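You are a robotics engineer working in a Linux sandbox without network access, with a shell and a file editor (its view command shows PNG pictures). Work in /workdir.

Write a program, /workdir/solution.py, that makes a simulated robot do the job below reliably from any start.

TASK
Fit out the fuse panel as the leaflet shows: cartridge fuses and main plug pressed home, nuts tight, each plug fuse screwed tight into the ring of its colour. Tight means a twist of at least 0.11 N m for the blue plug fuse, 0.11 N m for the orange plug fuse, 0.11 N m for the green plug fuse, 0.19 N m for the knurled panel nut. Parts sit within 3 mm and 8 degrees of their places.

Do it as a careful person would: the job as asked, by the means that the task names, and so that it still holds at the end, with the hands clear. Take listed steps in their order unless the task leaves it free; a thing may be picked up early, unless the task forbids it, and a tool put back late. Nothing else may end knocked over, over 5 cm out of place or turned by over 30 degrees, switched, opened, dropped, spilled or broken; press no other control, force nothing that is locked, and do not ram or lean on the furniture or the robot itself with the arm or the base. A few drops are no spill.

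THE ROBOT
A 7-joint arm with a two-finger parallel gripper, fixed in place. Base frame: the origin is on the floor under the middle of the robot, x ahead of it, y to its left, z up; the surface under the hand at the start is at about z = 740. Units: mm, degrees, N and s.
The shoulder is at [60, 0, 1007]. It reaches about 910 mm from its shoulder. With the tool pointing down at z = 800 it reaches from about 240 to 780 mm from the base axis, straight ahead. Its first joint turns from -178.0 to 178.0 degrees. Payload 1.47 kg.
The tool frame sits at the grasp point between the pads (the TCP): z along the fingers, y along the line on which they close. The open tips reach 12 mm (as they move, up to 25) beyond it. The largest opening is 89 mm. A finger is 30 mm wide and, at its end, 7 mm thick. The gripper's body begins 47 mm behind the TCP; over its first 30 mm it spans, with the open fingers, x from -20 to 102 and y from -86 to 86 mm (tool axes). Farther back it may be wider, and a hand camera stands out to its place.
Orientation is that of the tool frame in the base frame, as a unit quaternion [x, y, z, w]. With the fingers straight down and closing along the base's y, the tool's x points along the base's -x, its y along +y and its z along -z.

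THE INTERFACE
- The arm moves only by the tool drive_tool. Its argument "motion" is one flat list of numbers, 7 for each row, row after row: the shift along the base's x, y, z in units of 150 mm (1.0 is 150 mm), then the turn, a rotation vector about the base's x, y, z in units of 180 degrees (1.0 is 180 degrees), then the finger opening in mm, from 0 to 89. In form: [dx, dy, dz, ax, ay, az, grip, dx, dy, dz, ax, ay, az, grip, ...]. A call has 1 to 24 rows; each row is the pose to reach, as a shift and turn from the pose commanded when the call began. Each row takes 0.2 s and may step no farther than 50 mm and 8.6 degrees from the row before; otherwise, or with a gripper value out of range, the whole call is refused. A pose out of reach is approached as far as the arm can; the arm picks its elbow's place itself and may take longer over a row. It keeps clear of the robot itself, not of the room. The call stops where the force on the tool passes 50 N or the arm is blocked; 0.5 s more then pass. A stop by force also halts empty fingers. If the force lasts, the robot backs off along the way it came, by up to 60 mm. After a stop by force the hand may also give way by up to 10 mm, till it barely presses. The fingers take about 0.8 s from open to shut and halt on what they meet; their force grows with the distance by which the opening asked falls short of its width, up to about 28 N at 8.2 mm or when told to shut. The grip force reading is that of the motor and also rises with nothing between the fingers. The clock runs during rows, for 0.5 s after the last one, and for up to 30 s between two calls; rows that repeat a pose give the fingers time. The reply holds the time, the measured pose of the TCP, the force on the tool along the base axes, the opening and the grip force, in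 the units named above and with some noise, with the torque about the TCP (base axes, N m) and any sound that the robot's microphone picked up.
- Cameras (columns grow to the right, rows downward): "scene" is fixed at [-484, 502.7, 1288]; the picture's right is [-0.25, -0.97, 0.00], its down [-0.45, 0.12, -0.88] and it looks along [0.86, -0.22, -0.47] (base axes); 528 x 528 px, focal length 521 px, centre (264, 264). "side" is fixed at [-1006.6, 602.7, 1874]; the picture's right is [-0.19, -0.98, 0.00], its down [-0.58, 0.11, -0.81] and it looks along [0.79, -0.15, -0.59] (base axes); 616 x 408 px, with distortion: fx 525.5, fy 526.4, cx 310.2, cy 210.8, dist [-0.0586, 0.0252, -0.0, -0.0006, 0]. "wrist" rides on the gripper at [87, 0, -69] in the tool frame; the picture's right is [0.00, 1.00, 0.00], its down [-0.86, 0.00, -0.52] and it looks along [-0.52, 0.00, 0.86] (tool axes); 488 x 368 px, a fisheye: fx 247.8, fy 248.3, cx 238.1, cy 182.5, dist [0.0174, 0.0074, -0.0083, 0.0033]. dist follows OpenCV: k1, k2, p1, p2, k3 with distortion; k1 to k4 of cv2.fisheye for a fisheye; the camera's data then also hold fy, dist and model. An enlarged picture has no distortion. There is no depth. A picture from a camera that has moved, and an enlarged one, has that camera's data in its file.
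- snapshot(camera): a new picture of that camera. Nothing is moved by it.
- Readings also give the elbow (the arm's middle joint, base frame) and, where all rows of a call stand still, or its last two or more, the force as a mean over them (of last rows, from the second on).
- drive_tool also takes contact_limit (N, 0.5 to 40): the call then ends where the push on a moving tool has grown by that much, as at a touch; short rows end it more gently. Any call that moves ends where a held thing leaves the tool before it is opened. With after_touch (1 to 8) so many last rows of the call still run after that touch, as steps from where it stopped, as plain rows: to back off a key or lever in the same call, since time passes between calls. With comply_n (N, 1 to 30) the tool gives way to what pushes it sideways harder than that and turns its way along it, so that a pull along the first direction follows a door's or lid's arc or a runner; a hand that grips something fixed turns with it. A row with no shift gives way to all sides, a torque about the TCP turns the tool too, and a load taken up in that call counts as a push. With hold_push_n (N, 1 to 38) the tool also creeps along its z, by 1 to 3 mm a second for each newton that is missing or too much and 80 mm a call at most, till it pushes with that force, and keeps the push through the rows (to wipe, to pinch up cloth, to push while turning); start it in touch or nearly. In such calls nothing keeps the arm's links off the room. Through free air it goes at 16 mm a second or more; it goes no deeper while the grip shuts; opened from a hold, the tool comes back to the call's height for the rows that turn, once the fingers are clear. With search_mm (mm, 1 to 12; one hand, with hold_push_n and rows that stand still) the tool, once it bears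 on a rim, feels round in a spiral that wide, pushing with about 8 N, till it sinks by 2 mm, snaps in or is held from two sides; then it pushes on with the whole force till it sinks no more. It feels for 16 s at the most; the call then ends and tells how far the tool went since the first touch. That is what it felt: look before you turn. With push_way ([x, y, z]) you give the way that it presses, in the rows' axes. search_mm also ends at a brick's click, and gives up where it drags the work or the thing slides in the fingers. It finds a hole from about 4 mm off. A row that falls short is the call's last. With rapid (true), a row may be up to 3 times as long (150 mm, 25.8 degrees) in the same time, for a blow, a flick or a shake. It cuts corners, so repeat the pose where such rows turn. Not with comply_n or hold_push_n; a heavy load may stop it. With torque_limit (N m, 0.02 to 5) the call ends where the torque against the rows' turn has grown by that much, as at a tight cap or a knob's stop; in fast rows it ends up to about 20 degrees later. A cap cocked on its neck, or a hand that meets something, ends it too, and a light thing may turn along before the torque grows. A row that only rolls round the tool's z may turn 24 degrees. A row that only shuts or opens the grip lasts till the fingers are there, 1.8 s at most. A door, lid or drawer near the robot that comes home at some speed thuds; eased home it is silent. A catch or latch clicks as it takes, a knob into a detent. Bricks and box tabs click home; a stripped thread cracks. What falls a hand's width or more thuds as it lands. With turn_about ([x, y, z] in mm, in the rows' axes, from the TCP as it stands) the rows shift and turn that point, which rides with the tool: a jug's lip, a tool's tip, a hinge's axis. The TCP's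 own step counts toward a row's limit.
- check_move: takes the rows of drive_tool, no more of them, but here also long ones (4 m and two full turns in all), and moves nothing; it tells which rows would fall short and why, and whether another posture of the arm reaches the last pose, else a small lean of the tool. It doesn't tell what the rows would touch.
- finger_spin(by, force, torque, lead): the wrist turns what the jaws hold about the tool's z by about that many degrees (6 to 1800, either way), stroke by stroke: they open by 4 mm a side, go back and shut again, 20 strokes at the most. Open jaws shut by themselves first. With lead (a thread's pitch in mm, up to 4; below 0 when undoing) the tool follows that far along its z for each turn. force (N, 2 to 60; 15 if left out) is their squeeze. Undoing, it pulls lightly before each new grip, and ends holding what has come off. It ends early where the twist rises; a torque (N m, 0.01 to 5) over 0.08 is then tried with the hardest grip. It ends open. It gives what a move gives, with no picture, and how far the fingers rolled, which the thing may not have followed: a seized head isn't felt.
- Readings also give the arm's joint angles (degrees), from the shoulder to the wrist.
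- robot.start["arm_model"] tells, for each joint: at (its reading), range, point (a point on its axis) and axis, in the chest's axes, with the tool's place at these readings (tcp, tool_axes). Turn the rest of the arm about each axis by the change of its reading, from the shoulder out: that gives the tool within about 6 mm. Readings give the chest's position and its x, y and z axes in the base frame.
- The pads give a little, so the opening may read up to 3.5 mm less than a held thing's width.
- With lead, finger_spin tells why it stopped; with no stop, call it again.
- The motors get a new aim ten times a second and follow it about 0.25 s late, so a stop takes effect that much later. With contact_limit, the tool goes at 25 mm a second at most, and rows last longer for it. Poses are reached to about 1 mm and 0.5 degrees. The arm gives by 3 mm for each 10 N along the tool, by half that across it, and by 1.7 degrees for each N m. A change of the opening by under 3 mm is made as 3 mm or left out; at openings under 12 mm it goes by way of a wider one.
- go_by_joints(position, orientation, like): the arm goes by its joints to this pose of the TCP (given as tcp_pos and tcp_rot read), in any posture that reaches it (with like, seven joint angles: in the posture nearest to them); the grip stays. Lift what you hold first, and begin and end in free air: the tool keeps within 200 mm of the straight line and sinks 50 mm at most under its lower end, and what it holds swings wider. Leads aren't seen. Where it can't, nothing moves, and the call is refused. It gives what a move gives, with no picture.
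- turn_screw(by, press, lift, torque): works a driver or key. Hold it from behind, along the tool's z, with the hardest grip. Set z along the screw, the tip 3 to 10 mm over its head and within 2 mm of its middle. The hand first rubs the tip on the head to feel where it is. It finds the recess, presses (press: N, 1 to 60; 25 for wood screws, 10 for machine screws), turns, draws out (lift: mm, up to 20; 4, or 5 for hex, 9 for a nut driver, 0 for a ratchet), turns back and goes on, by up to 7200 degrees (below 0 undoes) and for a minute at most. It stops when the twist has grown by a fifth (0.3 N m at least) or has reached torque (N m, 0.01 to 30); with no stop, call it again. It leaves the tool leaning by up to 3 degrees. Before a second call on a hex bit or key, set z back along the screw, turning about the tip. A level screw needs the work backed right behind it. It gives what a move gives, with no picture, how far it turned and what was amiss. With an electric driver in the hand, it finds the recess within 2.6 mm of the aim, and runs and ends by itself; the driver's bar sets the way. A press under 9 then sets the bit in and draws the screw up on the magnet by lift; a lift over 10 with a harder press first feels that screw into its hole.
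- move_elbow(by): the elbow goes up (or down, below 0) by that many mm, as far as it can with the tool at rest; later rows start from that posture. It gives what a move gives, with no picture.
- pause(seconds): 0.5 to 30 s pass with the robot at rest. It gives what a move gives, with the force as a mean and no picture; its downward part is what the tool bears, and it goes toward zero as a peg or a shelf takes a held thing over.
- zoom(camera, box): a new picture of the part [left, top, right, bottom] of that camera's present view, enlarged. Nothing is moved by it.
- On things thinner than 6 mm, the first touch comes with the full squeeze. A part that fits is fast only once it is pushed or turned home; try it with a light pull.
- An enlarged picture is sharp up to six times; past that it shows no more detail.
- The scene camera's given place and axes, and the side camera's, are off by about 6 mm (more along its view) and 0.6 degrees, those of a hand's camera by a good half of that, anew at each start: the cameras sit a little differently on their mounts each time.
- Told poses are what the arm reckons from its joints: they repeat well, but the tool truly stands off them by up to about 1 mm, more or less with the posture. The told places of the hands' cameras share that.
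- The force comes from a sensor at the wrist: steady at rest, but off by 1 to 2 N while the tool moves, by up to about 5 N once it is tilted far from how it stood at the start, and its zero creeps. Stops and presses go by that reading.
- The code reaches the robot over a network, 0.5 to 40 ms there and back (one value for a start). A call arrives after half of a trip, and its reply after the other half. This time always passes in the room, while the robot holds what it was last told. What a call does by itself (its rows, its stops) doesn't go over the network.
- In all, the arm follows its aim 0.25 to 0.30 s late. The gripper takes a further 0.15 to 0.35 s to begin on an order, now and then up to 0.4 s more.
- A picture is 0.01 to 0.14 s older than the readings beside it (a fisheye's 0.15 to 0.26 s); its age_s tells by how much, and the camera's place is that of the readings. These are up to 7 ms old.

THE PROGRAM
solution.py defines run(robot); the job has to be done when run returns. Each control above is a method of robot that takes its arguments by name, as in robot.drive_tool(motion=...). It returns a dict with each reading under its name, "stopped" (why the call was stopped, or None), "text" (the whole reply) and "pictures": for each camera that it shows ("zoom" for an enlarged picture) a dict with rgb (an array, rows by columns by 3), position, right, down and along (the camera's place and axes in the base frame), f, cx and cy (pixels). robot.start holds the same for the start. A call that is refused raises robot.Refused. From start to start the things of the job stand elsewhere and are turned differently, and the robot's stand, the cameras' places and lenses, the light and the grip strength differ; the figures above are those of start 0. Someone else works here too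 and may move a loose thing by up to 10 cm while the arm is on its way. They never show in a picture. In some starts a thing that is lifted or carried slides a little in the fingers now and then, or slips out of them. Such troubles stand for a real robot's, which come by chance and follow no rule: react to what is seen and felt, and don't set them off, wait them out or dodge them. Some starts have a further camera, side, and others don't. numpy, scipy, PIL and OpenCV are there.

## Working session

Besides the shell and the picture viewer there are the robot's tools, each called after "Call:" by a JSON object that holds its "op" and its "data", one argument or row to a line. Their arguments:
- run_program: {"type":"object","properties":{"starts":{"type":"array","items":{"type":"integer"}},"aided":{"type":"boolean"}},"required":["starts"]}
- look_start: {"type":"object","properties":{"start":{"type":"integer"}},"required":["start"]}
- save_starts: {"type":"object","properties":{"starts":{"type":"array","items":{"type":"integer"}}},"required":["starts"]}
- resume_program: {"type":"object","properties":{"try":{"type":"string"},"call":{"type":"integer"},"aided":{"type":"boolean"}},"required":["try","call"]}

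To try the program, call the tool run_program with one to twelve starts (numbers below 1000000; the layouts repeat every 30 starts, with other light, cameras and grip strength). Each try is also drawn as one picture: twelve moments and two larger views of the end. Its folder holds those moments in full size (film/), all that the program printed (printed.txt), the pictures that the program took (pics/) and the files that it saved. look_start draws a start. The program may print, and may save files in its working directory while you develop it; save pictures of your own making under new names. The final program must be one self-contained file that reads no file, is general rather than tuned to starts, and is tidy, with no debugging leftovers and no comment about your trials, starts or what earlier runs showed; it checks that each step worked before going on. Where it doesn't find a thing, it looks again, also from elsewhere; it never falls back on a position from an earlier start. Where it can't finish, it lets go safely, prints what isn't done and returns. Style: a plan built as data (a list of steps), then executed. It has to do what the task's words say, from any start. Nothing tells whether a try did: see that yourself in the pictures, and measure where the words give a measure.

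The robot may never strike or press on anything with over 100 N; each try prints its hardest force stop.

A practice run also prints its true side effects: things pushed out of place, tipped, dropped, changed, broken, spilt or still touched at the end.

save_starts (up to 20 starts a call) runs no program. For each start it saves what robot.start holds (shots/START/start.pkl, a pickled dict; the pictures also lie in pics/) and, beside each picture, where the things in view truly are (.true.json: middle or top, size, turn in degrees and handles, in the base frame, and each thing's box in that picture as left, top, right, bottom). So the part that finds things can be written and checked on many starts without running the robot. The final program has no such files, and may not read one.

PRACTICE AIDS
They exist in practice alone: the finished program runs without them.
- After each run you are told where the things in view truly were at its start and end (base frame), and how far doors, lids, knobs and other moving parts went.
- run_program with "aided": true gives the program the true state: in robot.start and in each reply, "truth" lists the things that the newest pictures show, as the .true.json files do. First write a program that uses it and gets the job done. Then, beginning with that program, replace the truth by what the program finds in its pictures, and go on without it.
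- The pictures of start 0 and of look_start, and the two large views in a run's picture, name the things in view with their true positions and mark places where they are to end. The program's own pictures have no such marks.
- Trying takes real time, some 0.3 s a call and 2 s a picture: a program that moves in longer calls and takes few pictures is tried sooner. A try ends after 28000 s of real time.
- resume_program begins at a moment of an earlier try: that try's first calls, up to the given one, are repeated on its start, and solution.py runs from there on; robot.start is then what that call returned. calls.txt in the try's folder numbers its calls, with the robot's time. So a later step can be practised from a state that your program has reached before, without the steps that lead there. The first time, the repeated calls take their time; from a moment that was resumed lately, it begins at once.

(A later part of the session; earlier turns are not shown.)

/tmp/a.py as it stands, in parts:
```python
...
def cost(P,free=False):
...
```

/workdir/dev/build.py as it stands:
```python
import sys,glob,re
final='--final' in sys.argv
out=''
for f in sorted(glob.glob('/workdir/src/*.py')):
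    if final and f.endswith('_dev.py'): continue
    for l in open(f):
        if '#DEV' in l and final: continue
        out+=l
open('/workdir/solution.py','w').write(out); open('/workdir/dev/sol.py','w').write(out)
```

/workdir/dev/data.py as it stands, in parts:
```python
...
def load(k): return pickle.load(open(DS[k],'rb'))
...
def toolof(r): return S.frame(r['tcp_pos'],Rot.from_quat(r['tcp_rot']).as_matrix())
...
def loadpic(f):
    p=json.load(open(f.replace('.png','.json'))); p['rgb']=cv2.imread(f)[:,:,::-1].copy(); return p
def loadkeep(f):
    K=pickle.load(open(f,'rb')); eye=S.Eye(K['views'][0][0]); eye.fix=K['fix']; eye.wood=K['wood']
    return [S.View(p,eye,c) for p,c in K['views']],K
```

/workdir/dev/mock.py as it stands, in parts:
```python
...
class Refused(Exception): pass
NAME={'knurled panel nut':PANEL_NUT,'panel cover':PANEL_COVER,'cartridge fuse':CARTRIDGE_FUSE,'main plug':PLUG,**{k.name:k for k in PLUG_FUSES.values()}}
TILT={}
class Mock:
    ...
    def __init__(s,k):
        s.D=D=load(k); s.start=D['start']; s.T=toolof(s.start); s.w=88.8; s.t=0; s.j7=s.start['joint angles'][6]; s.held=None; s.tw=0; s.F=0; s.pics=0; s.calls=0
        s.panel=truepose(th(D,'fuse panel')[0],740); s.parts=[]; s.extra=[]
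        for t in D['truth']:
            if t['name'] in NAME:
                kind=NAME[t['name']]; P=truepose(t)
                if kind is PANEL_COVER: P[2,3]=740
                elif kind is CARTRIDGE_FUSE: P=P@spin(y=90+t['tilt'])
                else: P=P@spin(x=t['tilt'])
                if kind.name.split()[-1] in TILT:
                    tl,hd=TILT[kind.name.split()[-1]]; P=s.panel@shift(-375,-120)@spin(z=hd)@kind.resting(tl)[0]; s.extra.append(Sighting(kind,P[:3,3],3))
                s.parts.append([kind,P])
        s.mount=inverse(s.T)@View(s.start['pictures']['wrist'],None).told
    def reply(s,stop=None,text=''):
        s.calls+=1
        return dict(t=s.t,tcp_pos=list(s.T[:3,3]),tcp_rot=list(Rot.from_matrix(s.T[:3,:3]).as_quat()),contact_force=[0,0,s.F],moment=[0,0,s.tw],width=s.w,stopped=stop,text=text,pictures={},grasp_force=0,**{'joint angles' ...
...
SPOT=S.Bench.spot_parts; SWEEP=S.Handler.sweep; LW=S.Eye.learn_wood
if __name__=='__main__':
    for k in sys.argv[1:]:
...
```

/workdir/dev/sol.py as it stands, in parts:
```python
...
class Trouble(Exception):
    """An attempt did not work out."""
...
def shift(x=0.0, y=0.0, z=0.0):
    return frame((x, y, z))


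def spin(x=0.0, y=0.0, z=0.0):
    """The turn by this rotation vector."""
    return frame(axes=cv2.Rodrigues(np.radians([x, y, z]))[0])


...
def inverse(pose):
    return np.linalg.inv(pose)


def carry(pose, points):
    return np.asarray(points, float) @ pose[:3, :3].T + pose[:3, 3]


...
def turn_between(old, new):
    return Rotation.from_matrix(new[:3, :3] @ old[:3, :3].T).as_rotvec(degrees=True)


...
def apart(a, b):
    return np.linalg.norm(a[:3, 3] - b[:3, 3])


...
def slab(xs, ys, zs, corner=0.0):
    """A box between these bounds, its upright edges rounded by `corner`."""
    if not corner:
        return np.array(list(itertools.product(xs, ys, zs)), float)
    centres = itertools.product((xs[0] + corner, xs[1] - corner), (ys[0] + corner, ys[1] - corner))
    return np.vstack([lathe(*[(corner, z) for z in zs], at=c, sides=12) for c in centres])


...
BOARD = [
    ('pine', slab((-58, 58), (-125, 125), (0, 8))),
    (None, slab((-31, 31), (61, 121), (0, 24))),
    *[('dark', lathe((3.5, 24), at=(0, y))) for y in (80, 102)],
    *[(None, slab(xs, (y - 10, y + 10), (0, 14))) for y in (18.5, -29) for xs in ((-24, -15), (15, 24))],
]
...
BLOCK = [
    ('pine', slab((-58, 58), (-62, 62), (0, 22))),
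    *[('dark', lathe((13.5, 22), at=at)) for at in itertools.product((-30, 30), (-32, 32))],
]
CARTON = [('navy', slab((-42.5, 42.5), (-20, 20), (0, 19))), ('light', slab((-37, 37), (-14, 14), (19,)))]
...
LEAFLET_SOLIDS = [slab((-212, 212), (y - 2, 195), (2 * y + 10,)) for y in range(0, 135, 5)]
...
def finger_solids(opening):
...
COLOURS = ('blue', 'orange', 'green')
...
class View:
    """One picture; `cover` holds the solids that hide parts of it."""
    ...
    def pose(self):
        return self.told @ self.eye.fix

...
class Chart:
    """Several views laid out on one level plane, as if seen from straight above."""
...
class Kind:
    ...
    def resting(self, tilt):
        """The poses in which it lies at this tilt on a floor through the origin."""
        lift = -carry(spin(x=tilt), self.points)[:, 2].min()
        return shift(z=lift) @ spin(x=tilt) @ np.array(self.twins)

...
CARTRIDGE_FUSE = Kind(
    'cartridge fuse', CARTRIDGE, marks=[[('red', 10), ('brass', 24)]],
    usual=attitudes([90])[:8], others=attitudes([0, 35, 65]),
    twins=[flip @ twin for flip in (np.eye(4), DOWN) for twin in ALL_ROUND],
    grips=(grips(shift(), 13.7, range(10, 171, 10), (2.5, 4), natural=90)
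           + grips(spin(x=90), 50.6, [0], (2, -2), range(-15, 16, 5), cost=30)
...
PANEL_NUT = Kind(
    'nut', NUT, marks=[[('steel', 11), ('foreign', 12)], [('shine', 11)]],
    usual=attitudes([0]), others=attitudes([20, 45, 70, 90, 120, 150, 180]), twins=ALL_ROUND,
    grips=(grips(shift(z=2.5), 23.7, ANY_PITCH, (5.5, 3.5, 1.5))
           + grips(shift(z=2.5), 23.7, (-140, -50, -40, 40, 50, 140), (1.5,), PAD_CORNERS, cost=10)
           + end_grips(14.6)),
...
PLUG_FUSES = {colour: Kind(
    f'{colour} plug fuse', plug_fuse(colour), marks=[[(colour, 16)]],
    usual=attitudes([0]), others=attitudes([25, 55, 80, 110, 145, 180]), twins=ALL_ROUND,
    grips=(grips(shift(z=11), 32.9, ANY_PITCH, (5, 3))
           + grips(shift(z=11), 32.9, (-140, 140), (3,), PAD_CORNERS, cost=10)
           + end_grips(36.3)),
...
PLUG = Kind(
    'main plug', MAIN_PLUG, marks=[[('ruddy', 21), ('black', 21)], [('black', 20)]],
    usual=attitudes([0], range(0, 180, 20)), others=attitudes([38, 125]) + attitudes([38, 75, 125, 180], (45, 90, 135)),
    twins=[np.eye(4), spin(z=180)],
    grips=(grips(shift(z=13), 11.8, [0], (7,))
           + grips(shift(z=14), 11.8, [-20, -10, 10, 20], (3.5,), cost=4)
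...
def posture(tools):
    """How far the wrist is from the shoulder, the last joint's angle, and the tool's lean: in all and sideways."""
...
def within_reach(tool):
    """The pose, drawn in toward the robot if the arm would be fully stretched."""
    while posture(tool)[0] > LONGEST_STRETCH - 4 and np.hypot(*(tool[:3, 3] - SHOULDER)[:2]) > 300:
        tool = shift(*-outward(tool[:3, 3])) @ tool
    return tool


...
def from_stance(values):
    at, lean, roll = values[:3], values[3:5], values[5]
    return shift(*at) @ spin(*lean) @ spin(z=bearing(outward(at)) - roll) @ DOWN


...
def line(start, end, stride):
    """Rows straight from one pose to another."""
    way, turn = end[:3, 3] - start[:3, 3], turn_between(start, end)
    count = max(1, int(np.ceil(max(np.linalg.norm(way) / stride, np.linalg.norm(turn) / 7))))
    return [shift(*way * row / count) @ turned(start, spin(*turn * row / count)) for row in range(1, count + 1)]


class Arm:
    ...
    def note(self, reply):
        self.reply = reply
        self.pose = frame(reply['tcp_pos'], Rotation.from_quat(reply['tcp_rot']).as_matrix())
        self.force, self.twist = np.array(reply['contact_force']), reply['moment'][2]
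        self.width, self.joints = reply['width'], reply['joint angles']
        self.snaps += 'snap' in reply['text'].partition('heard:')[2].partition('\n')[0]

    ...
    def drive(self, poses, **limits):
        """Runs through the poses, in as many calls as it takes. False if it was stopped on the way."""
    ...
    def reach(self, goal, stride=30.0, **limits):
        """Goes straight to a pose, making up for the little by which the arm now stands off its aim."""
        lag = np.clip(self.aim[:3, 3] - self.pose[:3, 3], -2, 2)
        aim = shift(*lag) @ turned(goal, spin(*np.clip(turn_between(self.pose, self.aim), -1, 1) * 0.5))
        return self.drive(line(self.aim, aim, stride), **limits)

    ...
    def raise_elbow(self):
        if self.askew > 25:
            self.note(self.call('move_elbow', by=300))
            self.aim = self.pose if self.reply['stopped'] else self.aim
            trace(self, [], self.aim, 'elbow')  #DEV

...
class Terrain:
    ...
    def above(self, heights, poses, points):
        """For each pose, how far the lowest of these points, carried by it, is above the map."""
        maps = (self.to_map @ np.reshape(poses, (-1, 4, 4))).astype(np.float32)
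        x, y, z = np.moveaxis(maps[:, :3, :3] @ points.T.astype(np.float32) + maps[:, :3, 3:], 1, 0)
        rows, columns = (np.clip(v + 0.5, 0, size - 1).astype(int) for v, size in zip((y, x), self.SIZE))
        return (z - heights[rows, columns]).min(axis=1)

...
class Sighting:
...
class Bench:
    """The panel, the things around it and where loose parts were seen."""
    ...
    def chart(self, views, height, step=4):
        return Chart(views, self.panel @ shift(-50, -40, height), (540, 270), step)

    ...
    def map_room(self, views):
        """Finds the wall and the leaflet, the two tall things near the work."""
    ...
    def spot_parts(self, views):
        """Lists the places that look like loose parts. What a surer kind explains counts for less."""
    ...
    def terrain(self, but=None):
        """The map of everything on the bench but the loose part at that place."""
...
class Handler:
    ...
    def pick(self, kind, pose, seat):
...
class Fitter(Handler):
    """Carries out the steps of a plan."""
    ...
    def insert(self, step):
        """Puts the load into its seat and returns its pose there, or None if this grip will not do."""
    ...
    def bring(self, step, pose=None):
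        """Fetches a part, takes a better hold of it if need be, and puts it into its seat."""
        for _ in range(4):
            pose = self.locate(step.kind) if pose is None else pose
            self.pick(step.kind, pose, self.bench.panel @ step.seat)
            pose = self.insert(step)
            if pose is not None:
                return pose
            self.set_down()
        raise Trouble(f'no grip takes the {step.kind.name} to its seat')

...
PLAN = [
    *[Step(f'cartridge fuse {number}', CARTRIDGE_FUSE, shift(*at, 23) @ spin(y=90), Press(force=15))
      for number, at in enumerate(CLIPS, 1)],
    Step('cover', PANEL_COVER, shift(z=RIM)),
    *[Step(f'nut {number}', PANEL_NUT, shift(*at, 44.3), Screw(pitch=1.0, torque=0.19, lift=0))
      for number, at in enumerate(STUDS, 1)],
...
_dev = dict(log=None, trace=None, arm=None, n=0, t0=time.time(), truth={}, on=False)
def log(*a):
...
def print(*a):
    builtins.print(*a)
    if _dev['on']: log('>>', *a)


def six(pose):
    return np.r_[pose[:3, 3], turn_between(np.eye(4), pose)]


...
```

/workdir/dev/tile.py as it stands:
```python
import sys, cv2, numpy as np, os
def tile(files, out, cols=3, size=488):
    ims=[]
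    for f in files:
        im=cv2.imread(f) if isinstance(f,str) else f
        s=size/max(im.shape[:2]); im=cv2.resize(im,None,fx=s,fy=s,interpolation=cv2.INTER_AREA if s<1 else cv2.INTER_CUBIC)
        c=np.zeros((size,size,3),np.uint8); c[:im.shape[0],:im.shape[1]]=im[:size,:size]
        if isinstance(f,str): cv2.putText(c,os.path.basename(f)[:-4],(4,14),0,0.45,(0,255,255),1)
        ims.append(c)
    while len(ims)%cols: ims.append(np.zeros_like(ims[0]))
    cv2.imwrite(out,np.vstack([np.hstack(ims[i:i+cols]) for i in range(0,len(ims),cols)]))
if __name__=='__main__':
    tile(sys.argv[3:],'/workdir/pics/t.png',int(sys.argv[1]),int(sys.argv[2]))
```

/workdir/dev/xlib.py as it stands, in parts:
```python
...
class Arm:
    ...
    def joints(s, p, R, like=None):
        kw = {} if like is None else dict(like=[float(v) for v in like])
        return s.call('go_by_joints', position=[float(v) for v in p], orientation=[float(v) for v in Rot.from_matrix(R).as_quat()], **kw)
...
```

```bash
cd /workdir; cat > /tmp/e.py <<'E'
import sys; sys.path.insert(0,'/workdir/dev'); from ed import sub
sub('d','''    rests: list  # tilts at which it stays put when set down, the best first''','''    rests: list  # attitudes in which it stays put when set down, the best first''',
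'''    def resting(self, tilt):
        """The poses in which it lies at this tilt on a floor through the origin."""
        lift = -carry(spin(x=tilt), self.points)[:, 2].min()
        return shift(z=lift) @ spin(x=tilt) @ np.array(self.twins)
''','''    def resting(self, attitude):
        """The poses in which it lies in this attitude on a floor through the origin."""
        lift = -carry(attitude, self.points)[:, 2].min()
        return shift(z=lift) @ attitude @ np.array(self.twins)
''','lean=6, rests=[90],','lean=6, rests=[spin(x=90)],','lean=9, rests=[0],','lean=9, rests=[spin()],',
'lean=45, rests=[0, 90, 104],','lean=10, rests=[spin(x=tilt) for tilt in (0, 90, 104)],',
'lean=51, rests=[0, 80, 105], entry=19, inside=10) for colour in COLOURS}','''lean=51, rests=[spin(x=tilt) for tilt in (0, 80, 105)], entry=19, inside=10)
    for colour in COLOURS}''',
'''    stature=44, lean=35, rests=[38, 125], entry=13.5, inside=9.5, push=9, round=False)''','''    stature=44, lean=35, rests=[spin(x=38), spin(), spin(x=125), spin(y=95)], entry=13.5, inside=9.5, push=9,
    round=False)''')
sub('g','''        for rank, tilt in enumerate(kind.rests):
            tools = shift(z=self.DROP) @ kind.resting(tilt)[None]''','''        for rank, rest in enumerate(kind.rests):
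            tools = shift(z=self.DROP) @ kind.resting(rest)[None]''','''        for rank, tilt in enumerate(load.kind.rests):
            tools = places[:, None] @ load.kind.resting(tilt)[None]''','''        for rank, rest in enumerate(load.kind.rests):
            tools = places[:, None] @ load.kind.resting(rest)[None]''',"log('rest', tilt, cost.min())","log('rest', six(rest)[3:].round(), cost.min())")
sub('h','''                        and posture(arm.pose)[2] < 7 and arm.joints[6] < 100)''','''                        and posture(arm.pose)[2] < 15 and arm.joints[6] < 100)''')
E
python3 /tmp/e.py; python3 dev/build.py; cd dev; sed -i 's/kind.resting(tl)\[0\]/kind.resting(spin(x=tl))[0]/' mock.py; cat > pl.py <<'E'
# planner sweep: any attitude, anywhere
from mock import *
PANELS=[(463,421,-45),(675,20,-90),(534,279,-45),(499,385,-45),(392,421,-45),(463,350,-45),(463,491,-45),(525,70,-90),(499,315,-45),(428,456,-45),(569,385,-45),(625,-30,-90),(533,491,-45)]
ATT={'plug':(PLUG,[spin(),spin(x=38),spin(x=127),spin(y=95),spin(y=61),spin(x=180)],'main plug'),'nut':(PANEL_NUT,[spin(x=t) for t in (0,47,90,90,180)],'nut 1'),'fuse':(PLUG_FUSES['blue'],[spin(x=t) for t in (0,78,78,180)],'plug fuse 1'),'cart':(CARTRIDGE_FUSE,[spin(x=90)],'cartridge fuse 2')}
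R0=Mock(0)
import copy
def setup(name,seed):
    rng=np.random.default_rng(seed); kind,atts,title=ATT[name]
    x,y,h=PANELS[rng.integers(len(PANELS))]; P=shift(x,y,740)@spin(z=h)
    b=Bench(P); b.things={'board':(BOARD,P@shift(rng.uniform(-282,-250),rng.uniform(-70,-54))@spin(z=rng.uniform(-4,10))),'block':(BLOCK,P@shift(250,-75)),'carton':(CARTON,P@shift(-470,55))}
    leaf=P@shift(rng.uniform(-115,105),rng.uniform(112,150))@spin(z=rng.uniform(-10,7))
    b.tall=[carry(P,slab((-900,600),(250,700),(300,))),carry(P@shift(416),slab((0,400),(-700,700),(900,))),*[carry(leaf,s) for s in LEAFLET_SOLIDS]]
    b.spots=[(P@shift(x,y),1.) for x in range(-410,340,20) for y in range(-170,95,20)]
    steps=[replace(s,kind=s.kind or PLUG_FUSES['blue']) for s in PLAN]
    if name in('nut','fuse'):
        c=[s for s in steps if s.title.startswith(title[:-1])]; step=c[rng.integers(len(c))]
    else: step=[s for s in steps if s.title==title][0]
    for s in steps[:steps.index(step)]: b.fitted[s.title]=(s.kind,s.seat)
    if name=='cart': b.cover=P@shift(0,-175)
    T=b.terrain(); a=rng.integers(len(atts))
    while 1:
        lo,hi={'plug':((-410,-250),(-170,140)),'nut':((-430,-240),(410,165)),'fuse':((165,-240),(400,165)),'cart':((-340,-130),(-150,100))}[name]
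        q=rng.uniform(lo,hi); pose=P@shift(*q)@spin(z=rng.uniform(0,360))@kind.resting(atts[a])[0]
        ab=T.above(T.bare,pose,kind.cloud)[0]
        if ab<-1 and name!='fuse' and T.above(T.bare,shift(z=8)@pose,kind.cloud)[0]>-.5 and abs(T.above(T.bare,shift(*pose[:2,3],740),np.zeros((1,3)))[0]+8)<.5: pose=shift(z=8)@pose; ab=0
        if ab>-.5 and 340<np.hypot(*pose[:2,3])<(850 if name!='fuse' else 820): break
    R=copy.copy(R0); R.panel=P; R.parts=[[kind,pose]]; R.extra=[]
    f=Fitter(R); f.bench=b; b.sightings=[Sighting(kind,pose[:3,3],1)]; f.surveys=1
    R.T=from_stance(np.r_[carry(P,(-40,-170,230)),0,0,0]); R.j7=0; f.arm.note(R.reply()); f.arm.aim=f.arm.pose
    def meas(kind,shape,guesses,views,limit,*a):
        c=[p for p in R.parts if p[0] is kind and apart(p[1],guesses[0])<limit+8]
        return (min(c,key=lambda p:apart(p[1],guesses[0]))[1].copy(),.9) if c else (guesses[0],0)
    S.measure=meas; S.Bench.follow_panel=lambda self,*a: self.panel
    S.refine=lambda shape,pose,*a,**k:(pose,0)
    return f,R,step,f'{name} seed {seed} panel {x},{y} {step.title} att {S.six(atts[a])[3:].round()} at {q.round()} z{pose[2,3]-740:.0f} r {np.hypot(*pose[:2,3]):.0f}'
def case(name,seed):
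    f,R,step,txt=setup(name,seed); n=[0]; pick=f.pick
    def spy(*a): n[0]+=1; return pick(*a)
    f.pick=spy
    for att in range(2):
        try: f.bring(step); return txt,n[0],None
        except Trouble as e:
            err=str(e)
            if 'no grip takes' not in err: break
    return txt,n[0],err
if __name__=='__main__':
    import collections
    name=sys.argv[1]; C=collections.Counter()
    for seed in range(int(sys.argv[2]),int(sys.argv[3])):
        txt,n,err=case(name,seed); C[n if not err else 'fail']+=1
        if err or n>4 or '-v' in sys.argv: builtins.print(txt,'picks',n,err,flush=True)
    builtins.print(name,dict(C))
E
export OMP_NUM_THREADS=1 OPENBLAS_NUM_THREADS=1; (timeout 550 python3 pl.py plug 0 100 > /tmp/pl_plug.txt 2>&1 &) ; time timeout 550 python3 pl.py nut 0 100 > /tmp/pl_nut.txt 2>&1; cat /tmp/pl_plug.txt /tmp/pl_nut.txt
```

```text
plug seed 15 panel 533,491 main plug att [ 0. 61.  0.] at [-222.   79.] z22 r 826 picks 1 the main plug cannot be gripped where it lies
plug {3: 37, 1: 40, 2: 22, 'fail': 1}
nut seed 23 panel 463,421 nut 2 att [47.  0.  0.] at [172. -49.] z10 r 610 picks 1 the nut cannot be gripped where it lies
nut seed 30 panel 675,20 nut 1 att [90.  0.  0.] at [111. 125.] z12 r 806 picks 1 the nut cannot be gripped where it lies
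nut seed 31 panel 525,70 nut 2 att [90.  0.  0.] at [ 392. -118.] z12 r 519 picks 1 the nut cannot be gripped where it lies
nut seed 46 panel 463,491 nut 2 att [180.   0.   0.] at [184.  73.] z7 r 765 picks 1 the nut cannot be gripped where it lies
nut {4: 20, 1: 30, 2: 20, 3: 26, 'fail': 4}
real	3m40.108s
user	3m31.360s
sys	0m7.402s
```

```bash
cd /workdir; cat > /tmp/e.py <<'E'
import sys; sys.path.insert(0,'/workdir/dev'); from ed import sub
sub('e','''        """Runs through the poses, in as many calls as it takes. False if it was stopped on the way."""
        poses = list(poses)
        while poses:''','''        """Runs through the poses. False if it was stopped on the way."""
        if self.follow(list(poses), limits):
            return True
        if 'near the robot' not in (self.reply['stopped'] or ''):
            return False
        self.raise_elbow()
        nearest = np.argmin([apart(pose, self.pose) + np.linalg.norm(turn_between(pose, self.pose)) for pose in poses])
        return self.follow(line(self.aim, poses[nearest], 8) + poses[nearest + 1:], limits)

    def follow(self, poses, limits):
        """Sends the poses as rows, in as many calls as it takes."""
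        while poses:''')
sub('g','''        """Backs the hand away along its fingers, and lifts it."""
        goal = within_reach(shift(z=12) @ self.arm.pose @ shift(z=-32))
        if not self.arm.reach(goal, contact_limit=12) and self.arm.reply['stopped']:
            raise Trouble('the hand is caught')
''','''        """Backs the hand away along its fingers and upward; if something is in the way, only the one or the other."""
        arm, before = self.arm, self.arm.pose
        for up, back in ((12, 32), (30, 0), (0, 32)):
            goal = within_reach(shift(z=up) @ before @ shift(z=-back))
            if arm.reach(goal, contact_limit=12) or not arm.reply['stopped']:
                return
            arm.drive(line(arm.aim, before, 8))
        raise Trouble('the hand is caught')
''')
sub('f','''        self.panel = panel
        self.cover = None''','''        self.panel, self.wall = panel, None
        self.cover = None''','''        return Chart(views, self.panel @ shift(-50, -40, height), (540, 270), step)
''','''        chart = Chart(views, self.panel @ shift(-50, -40, height), (540, 270), step)
        if self.wall is not None:
            chart.seen *= carry(inverse(self.wall), chart.points)[..., 0] < -2
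        return chart
''','''        wall = self.panel @ shift(distance)''','''        self.wall = self.panel @ shift(distance)''','carry(wall, slab(','carry(self.wall, slab(')
E
python3 /tmp/e.py; python3 dev/build.py; cd dev; cat > w1.py <<'E'
from data import *
V,K=loadkeep('/workdir/runs/037_start24/k002_survey.pkl'); eye=V[0].eye
b=S.Bench(K['panel']); b.map_room(V); wall=b.wall
mount=None
st=pickle.load(open('/workdir/shots/24/start.pkl','rb')); mount=S.inverse(toolof(st))@S.View(st['pictures']['wrist'],None).told
S._dev['say']=True
for s in S.PLAN[:4]: b.fitted[s.title]=(s.kind,s.seat)
for ids in ((342,345,348,351,354),(387,389,391,394,397),(429,432,435,438,441)):
    W=[]
    for i in ids:
        p=loadpic(f'/workdir/runs/036_start24/pics/{i}_wrist.png'); v=S.View(p,eye); T=v.told@S.inverse(mount)
        v.cover=[S.carry(T,s) for s in S.finger_solids(88.8)+[S.PALM]]+b.screens; W.append(v)
    for w in (None,wall):
        b.wall=w; b.spot_parts(W); print([(round(float(s.contrast),2),*S.carry(S.inverse(b.panel),s.point)[:2].round().tolist()) for s in b.sightings if s.kind is S.PANEL_NUT])
E
python3 w1.py | grep -v "^sightings"
```

```text
[(0.5, -107.0, 115.0), (0.42, 332.0, -220.0), (0.38, 72.0, -280.0), (0.11, 362.0, -48.0), (0.35, -525.0, 215.0), (0.32, -13.0, -280.0), (0.08, -498.0, 52.0)]
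[(0.5, -107.0, 115.0), (0.42, 332.0, -220.0), (0.38, 72.0, -280.0), (0.11, 362.0, -48.0), (0.35, -525.0, 215.0), (0.32, -13.0, -280.0), (0.08, -498.0, 52.0)]
[(0.11, 365.0, -40.0), (0.37, -110.0, 112.0), (0.1, 315.0, -210.0), (0.32, -518.0, 208.0), (0.25, 120.0, -303.0), (0.07, -145.0, 60.0), (0.08, -500.0, 52.0)]
[(0.11, 365.0, -40.0), (0.37, -110.0, 112.0), (0.34, 400.0, -28.0), (0.1, 315.0, -210.0), (0.32, -518.0, 208.0), (0.27, 415.0, 202.0), (0.08, -500.0, 52.0)]
[(0.55, -105.0, 118.0), (0.12, 360.0, -45.0), (0.36, -522.0, 212.0), (0.1, 322.0, -215.0), (0.08, -145.0, 58.0), (0.08, -498.0, 52.0)]
[(0.55, -105.0, 118.0), (0.12, 360.0, -45.0), (0.36, -522.0, 212.0), (0.1, 322.0, -215.0), (0.27, 400.0, -28.0), (0.08, -498.0, 52.0)]
```

```bash
cd /workdir; ls; ls src; wc -l src/*; ls runs | tail -20; cat dev/drops.json
```

```text
dev
mont.py
pics
runs
shots
solution.py
src
start0
a_geometry.py
b_shapes.py
c_vision.py
d_parts.py
e_motion.py
f_bench.py
g_handling.py
h_fitting.py
z_dev.py
    97 src/a_geometry.py
   170 src/b_shapes.py
   388 src/c_vision.py
   166 src/d_parts.py
   289 src/e_motion.py
   169 src/f_bench.py
   557 src/g_handling.py
   336 src/h_fitting.py
   134 src/z_dev.py
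  2306 total
035_start93
035_start94
035_start95
035_start96
035_start98
036_start20
036_start21
036_start22
036_start23
036_start24
036_start25
036_start26
036_start27
036_start28
036_start29
037_start21
037_start23
037_start24
038_start21
039_start21
{}
```

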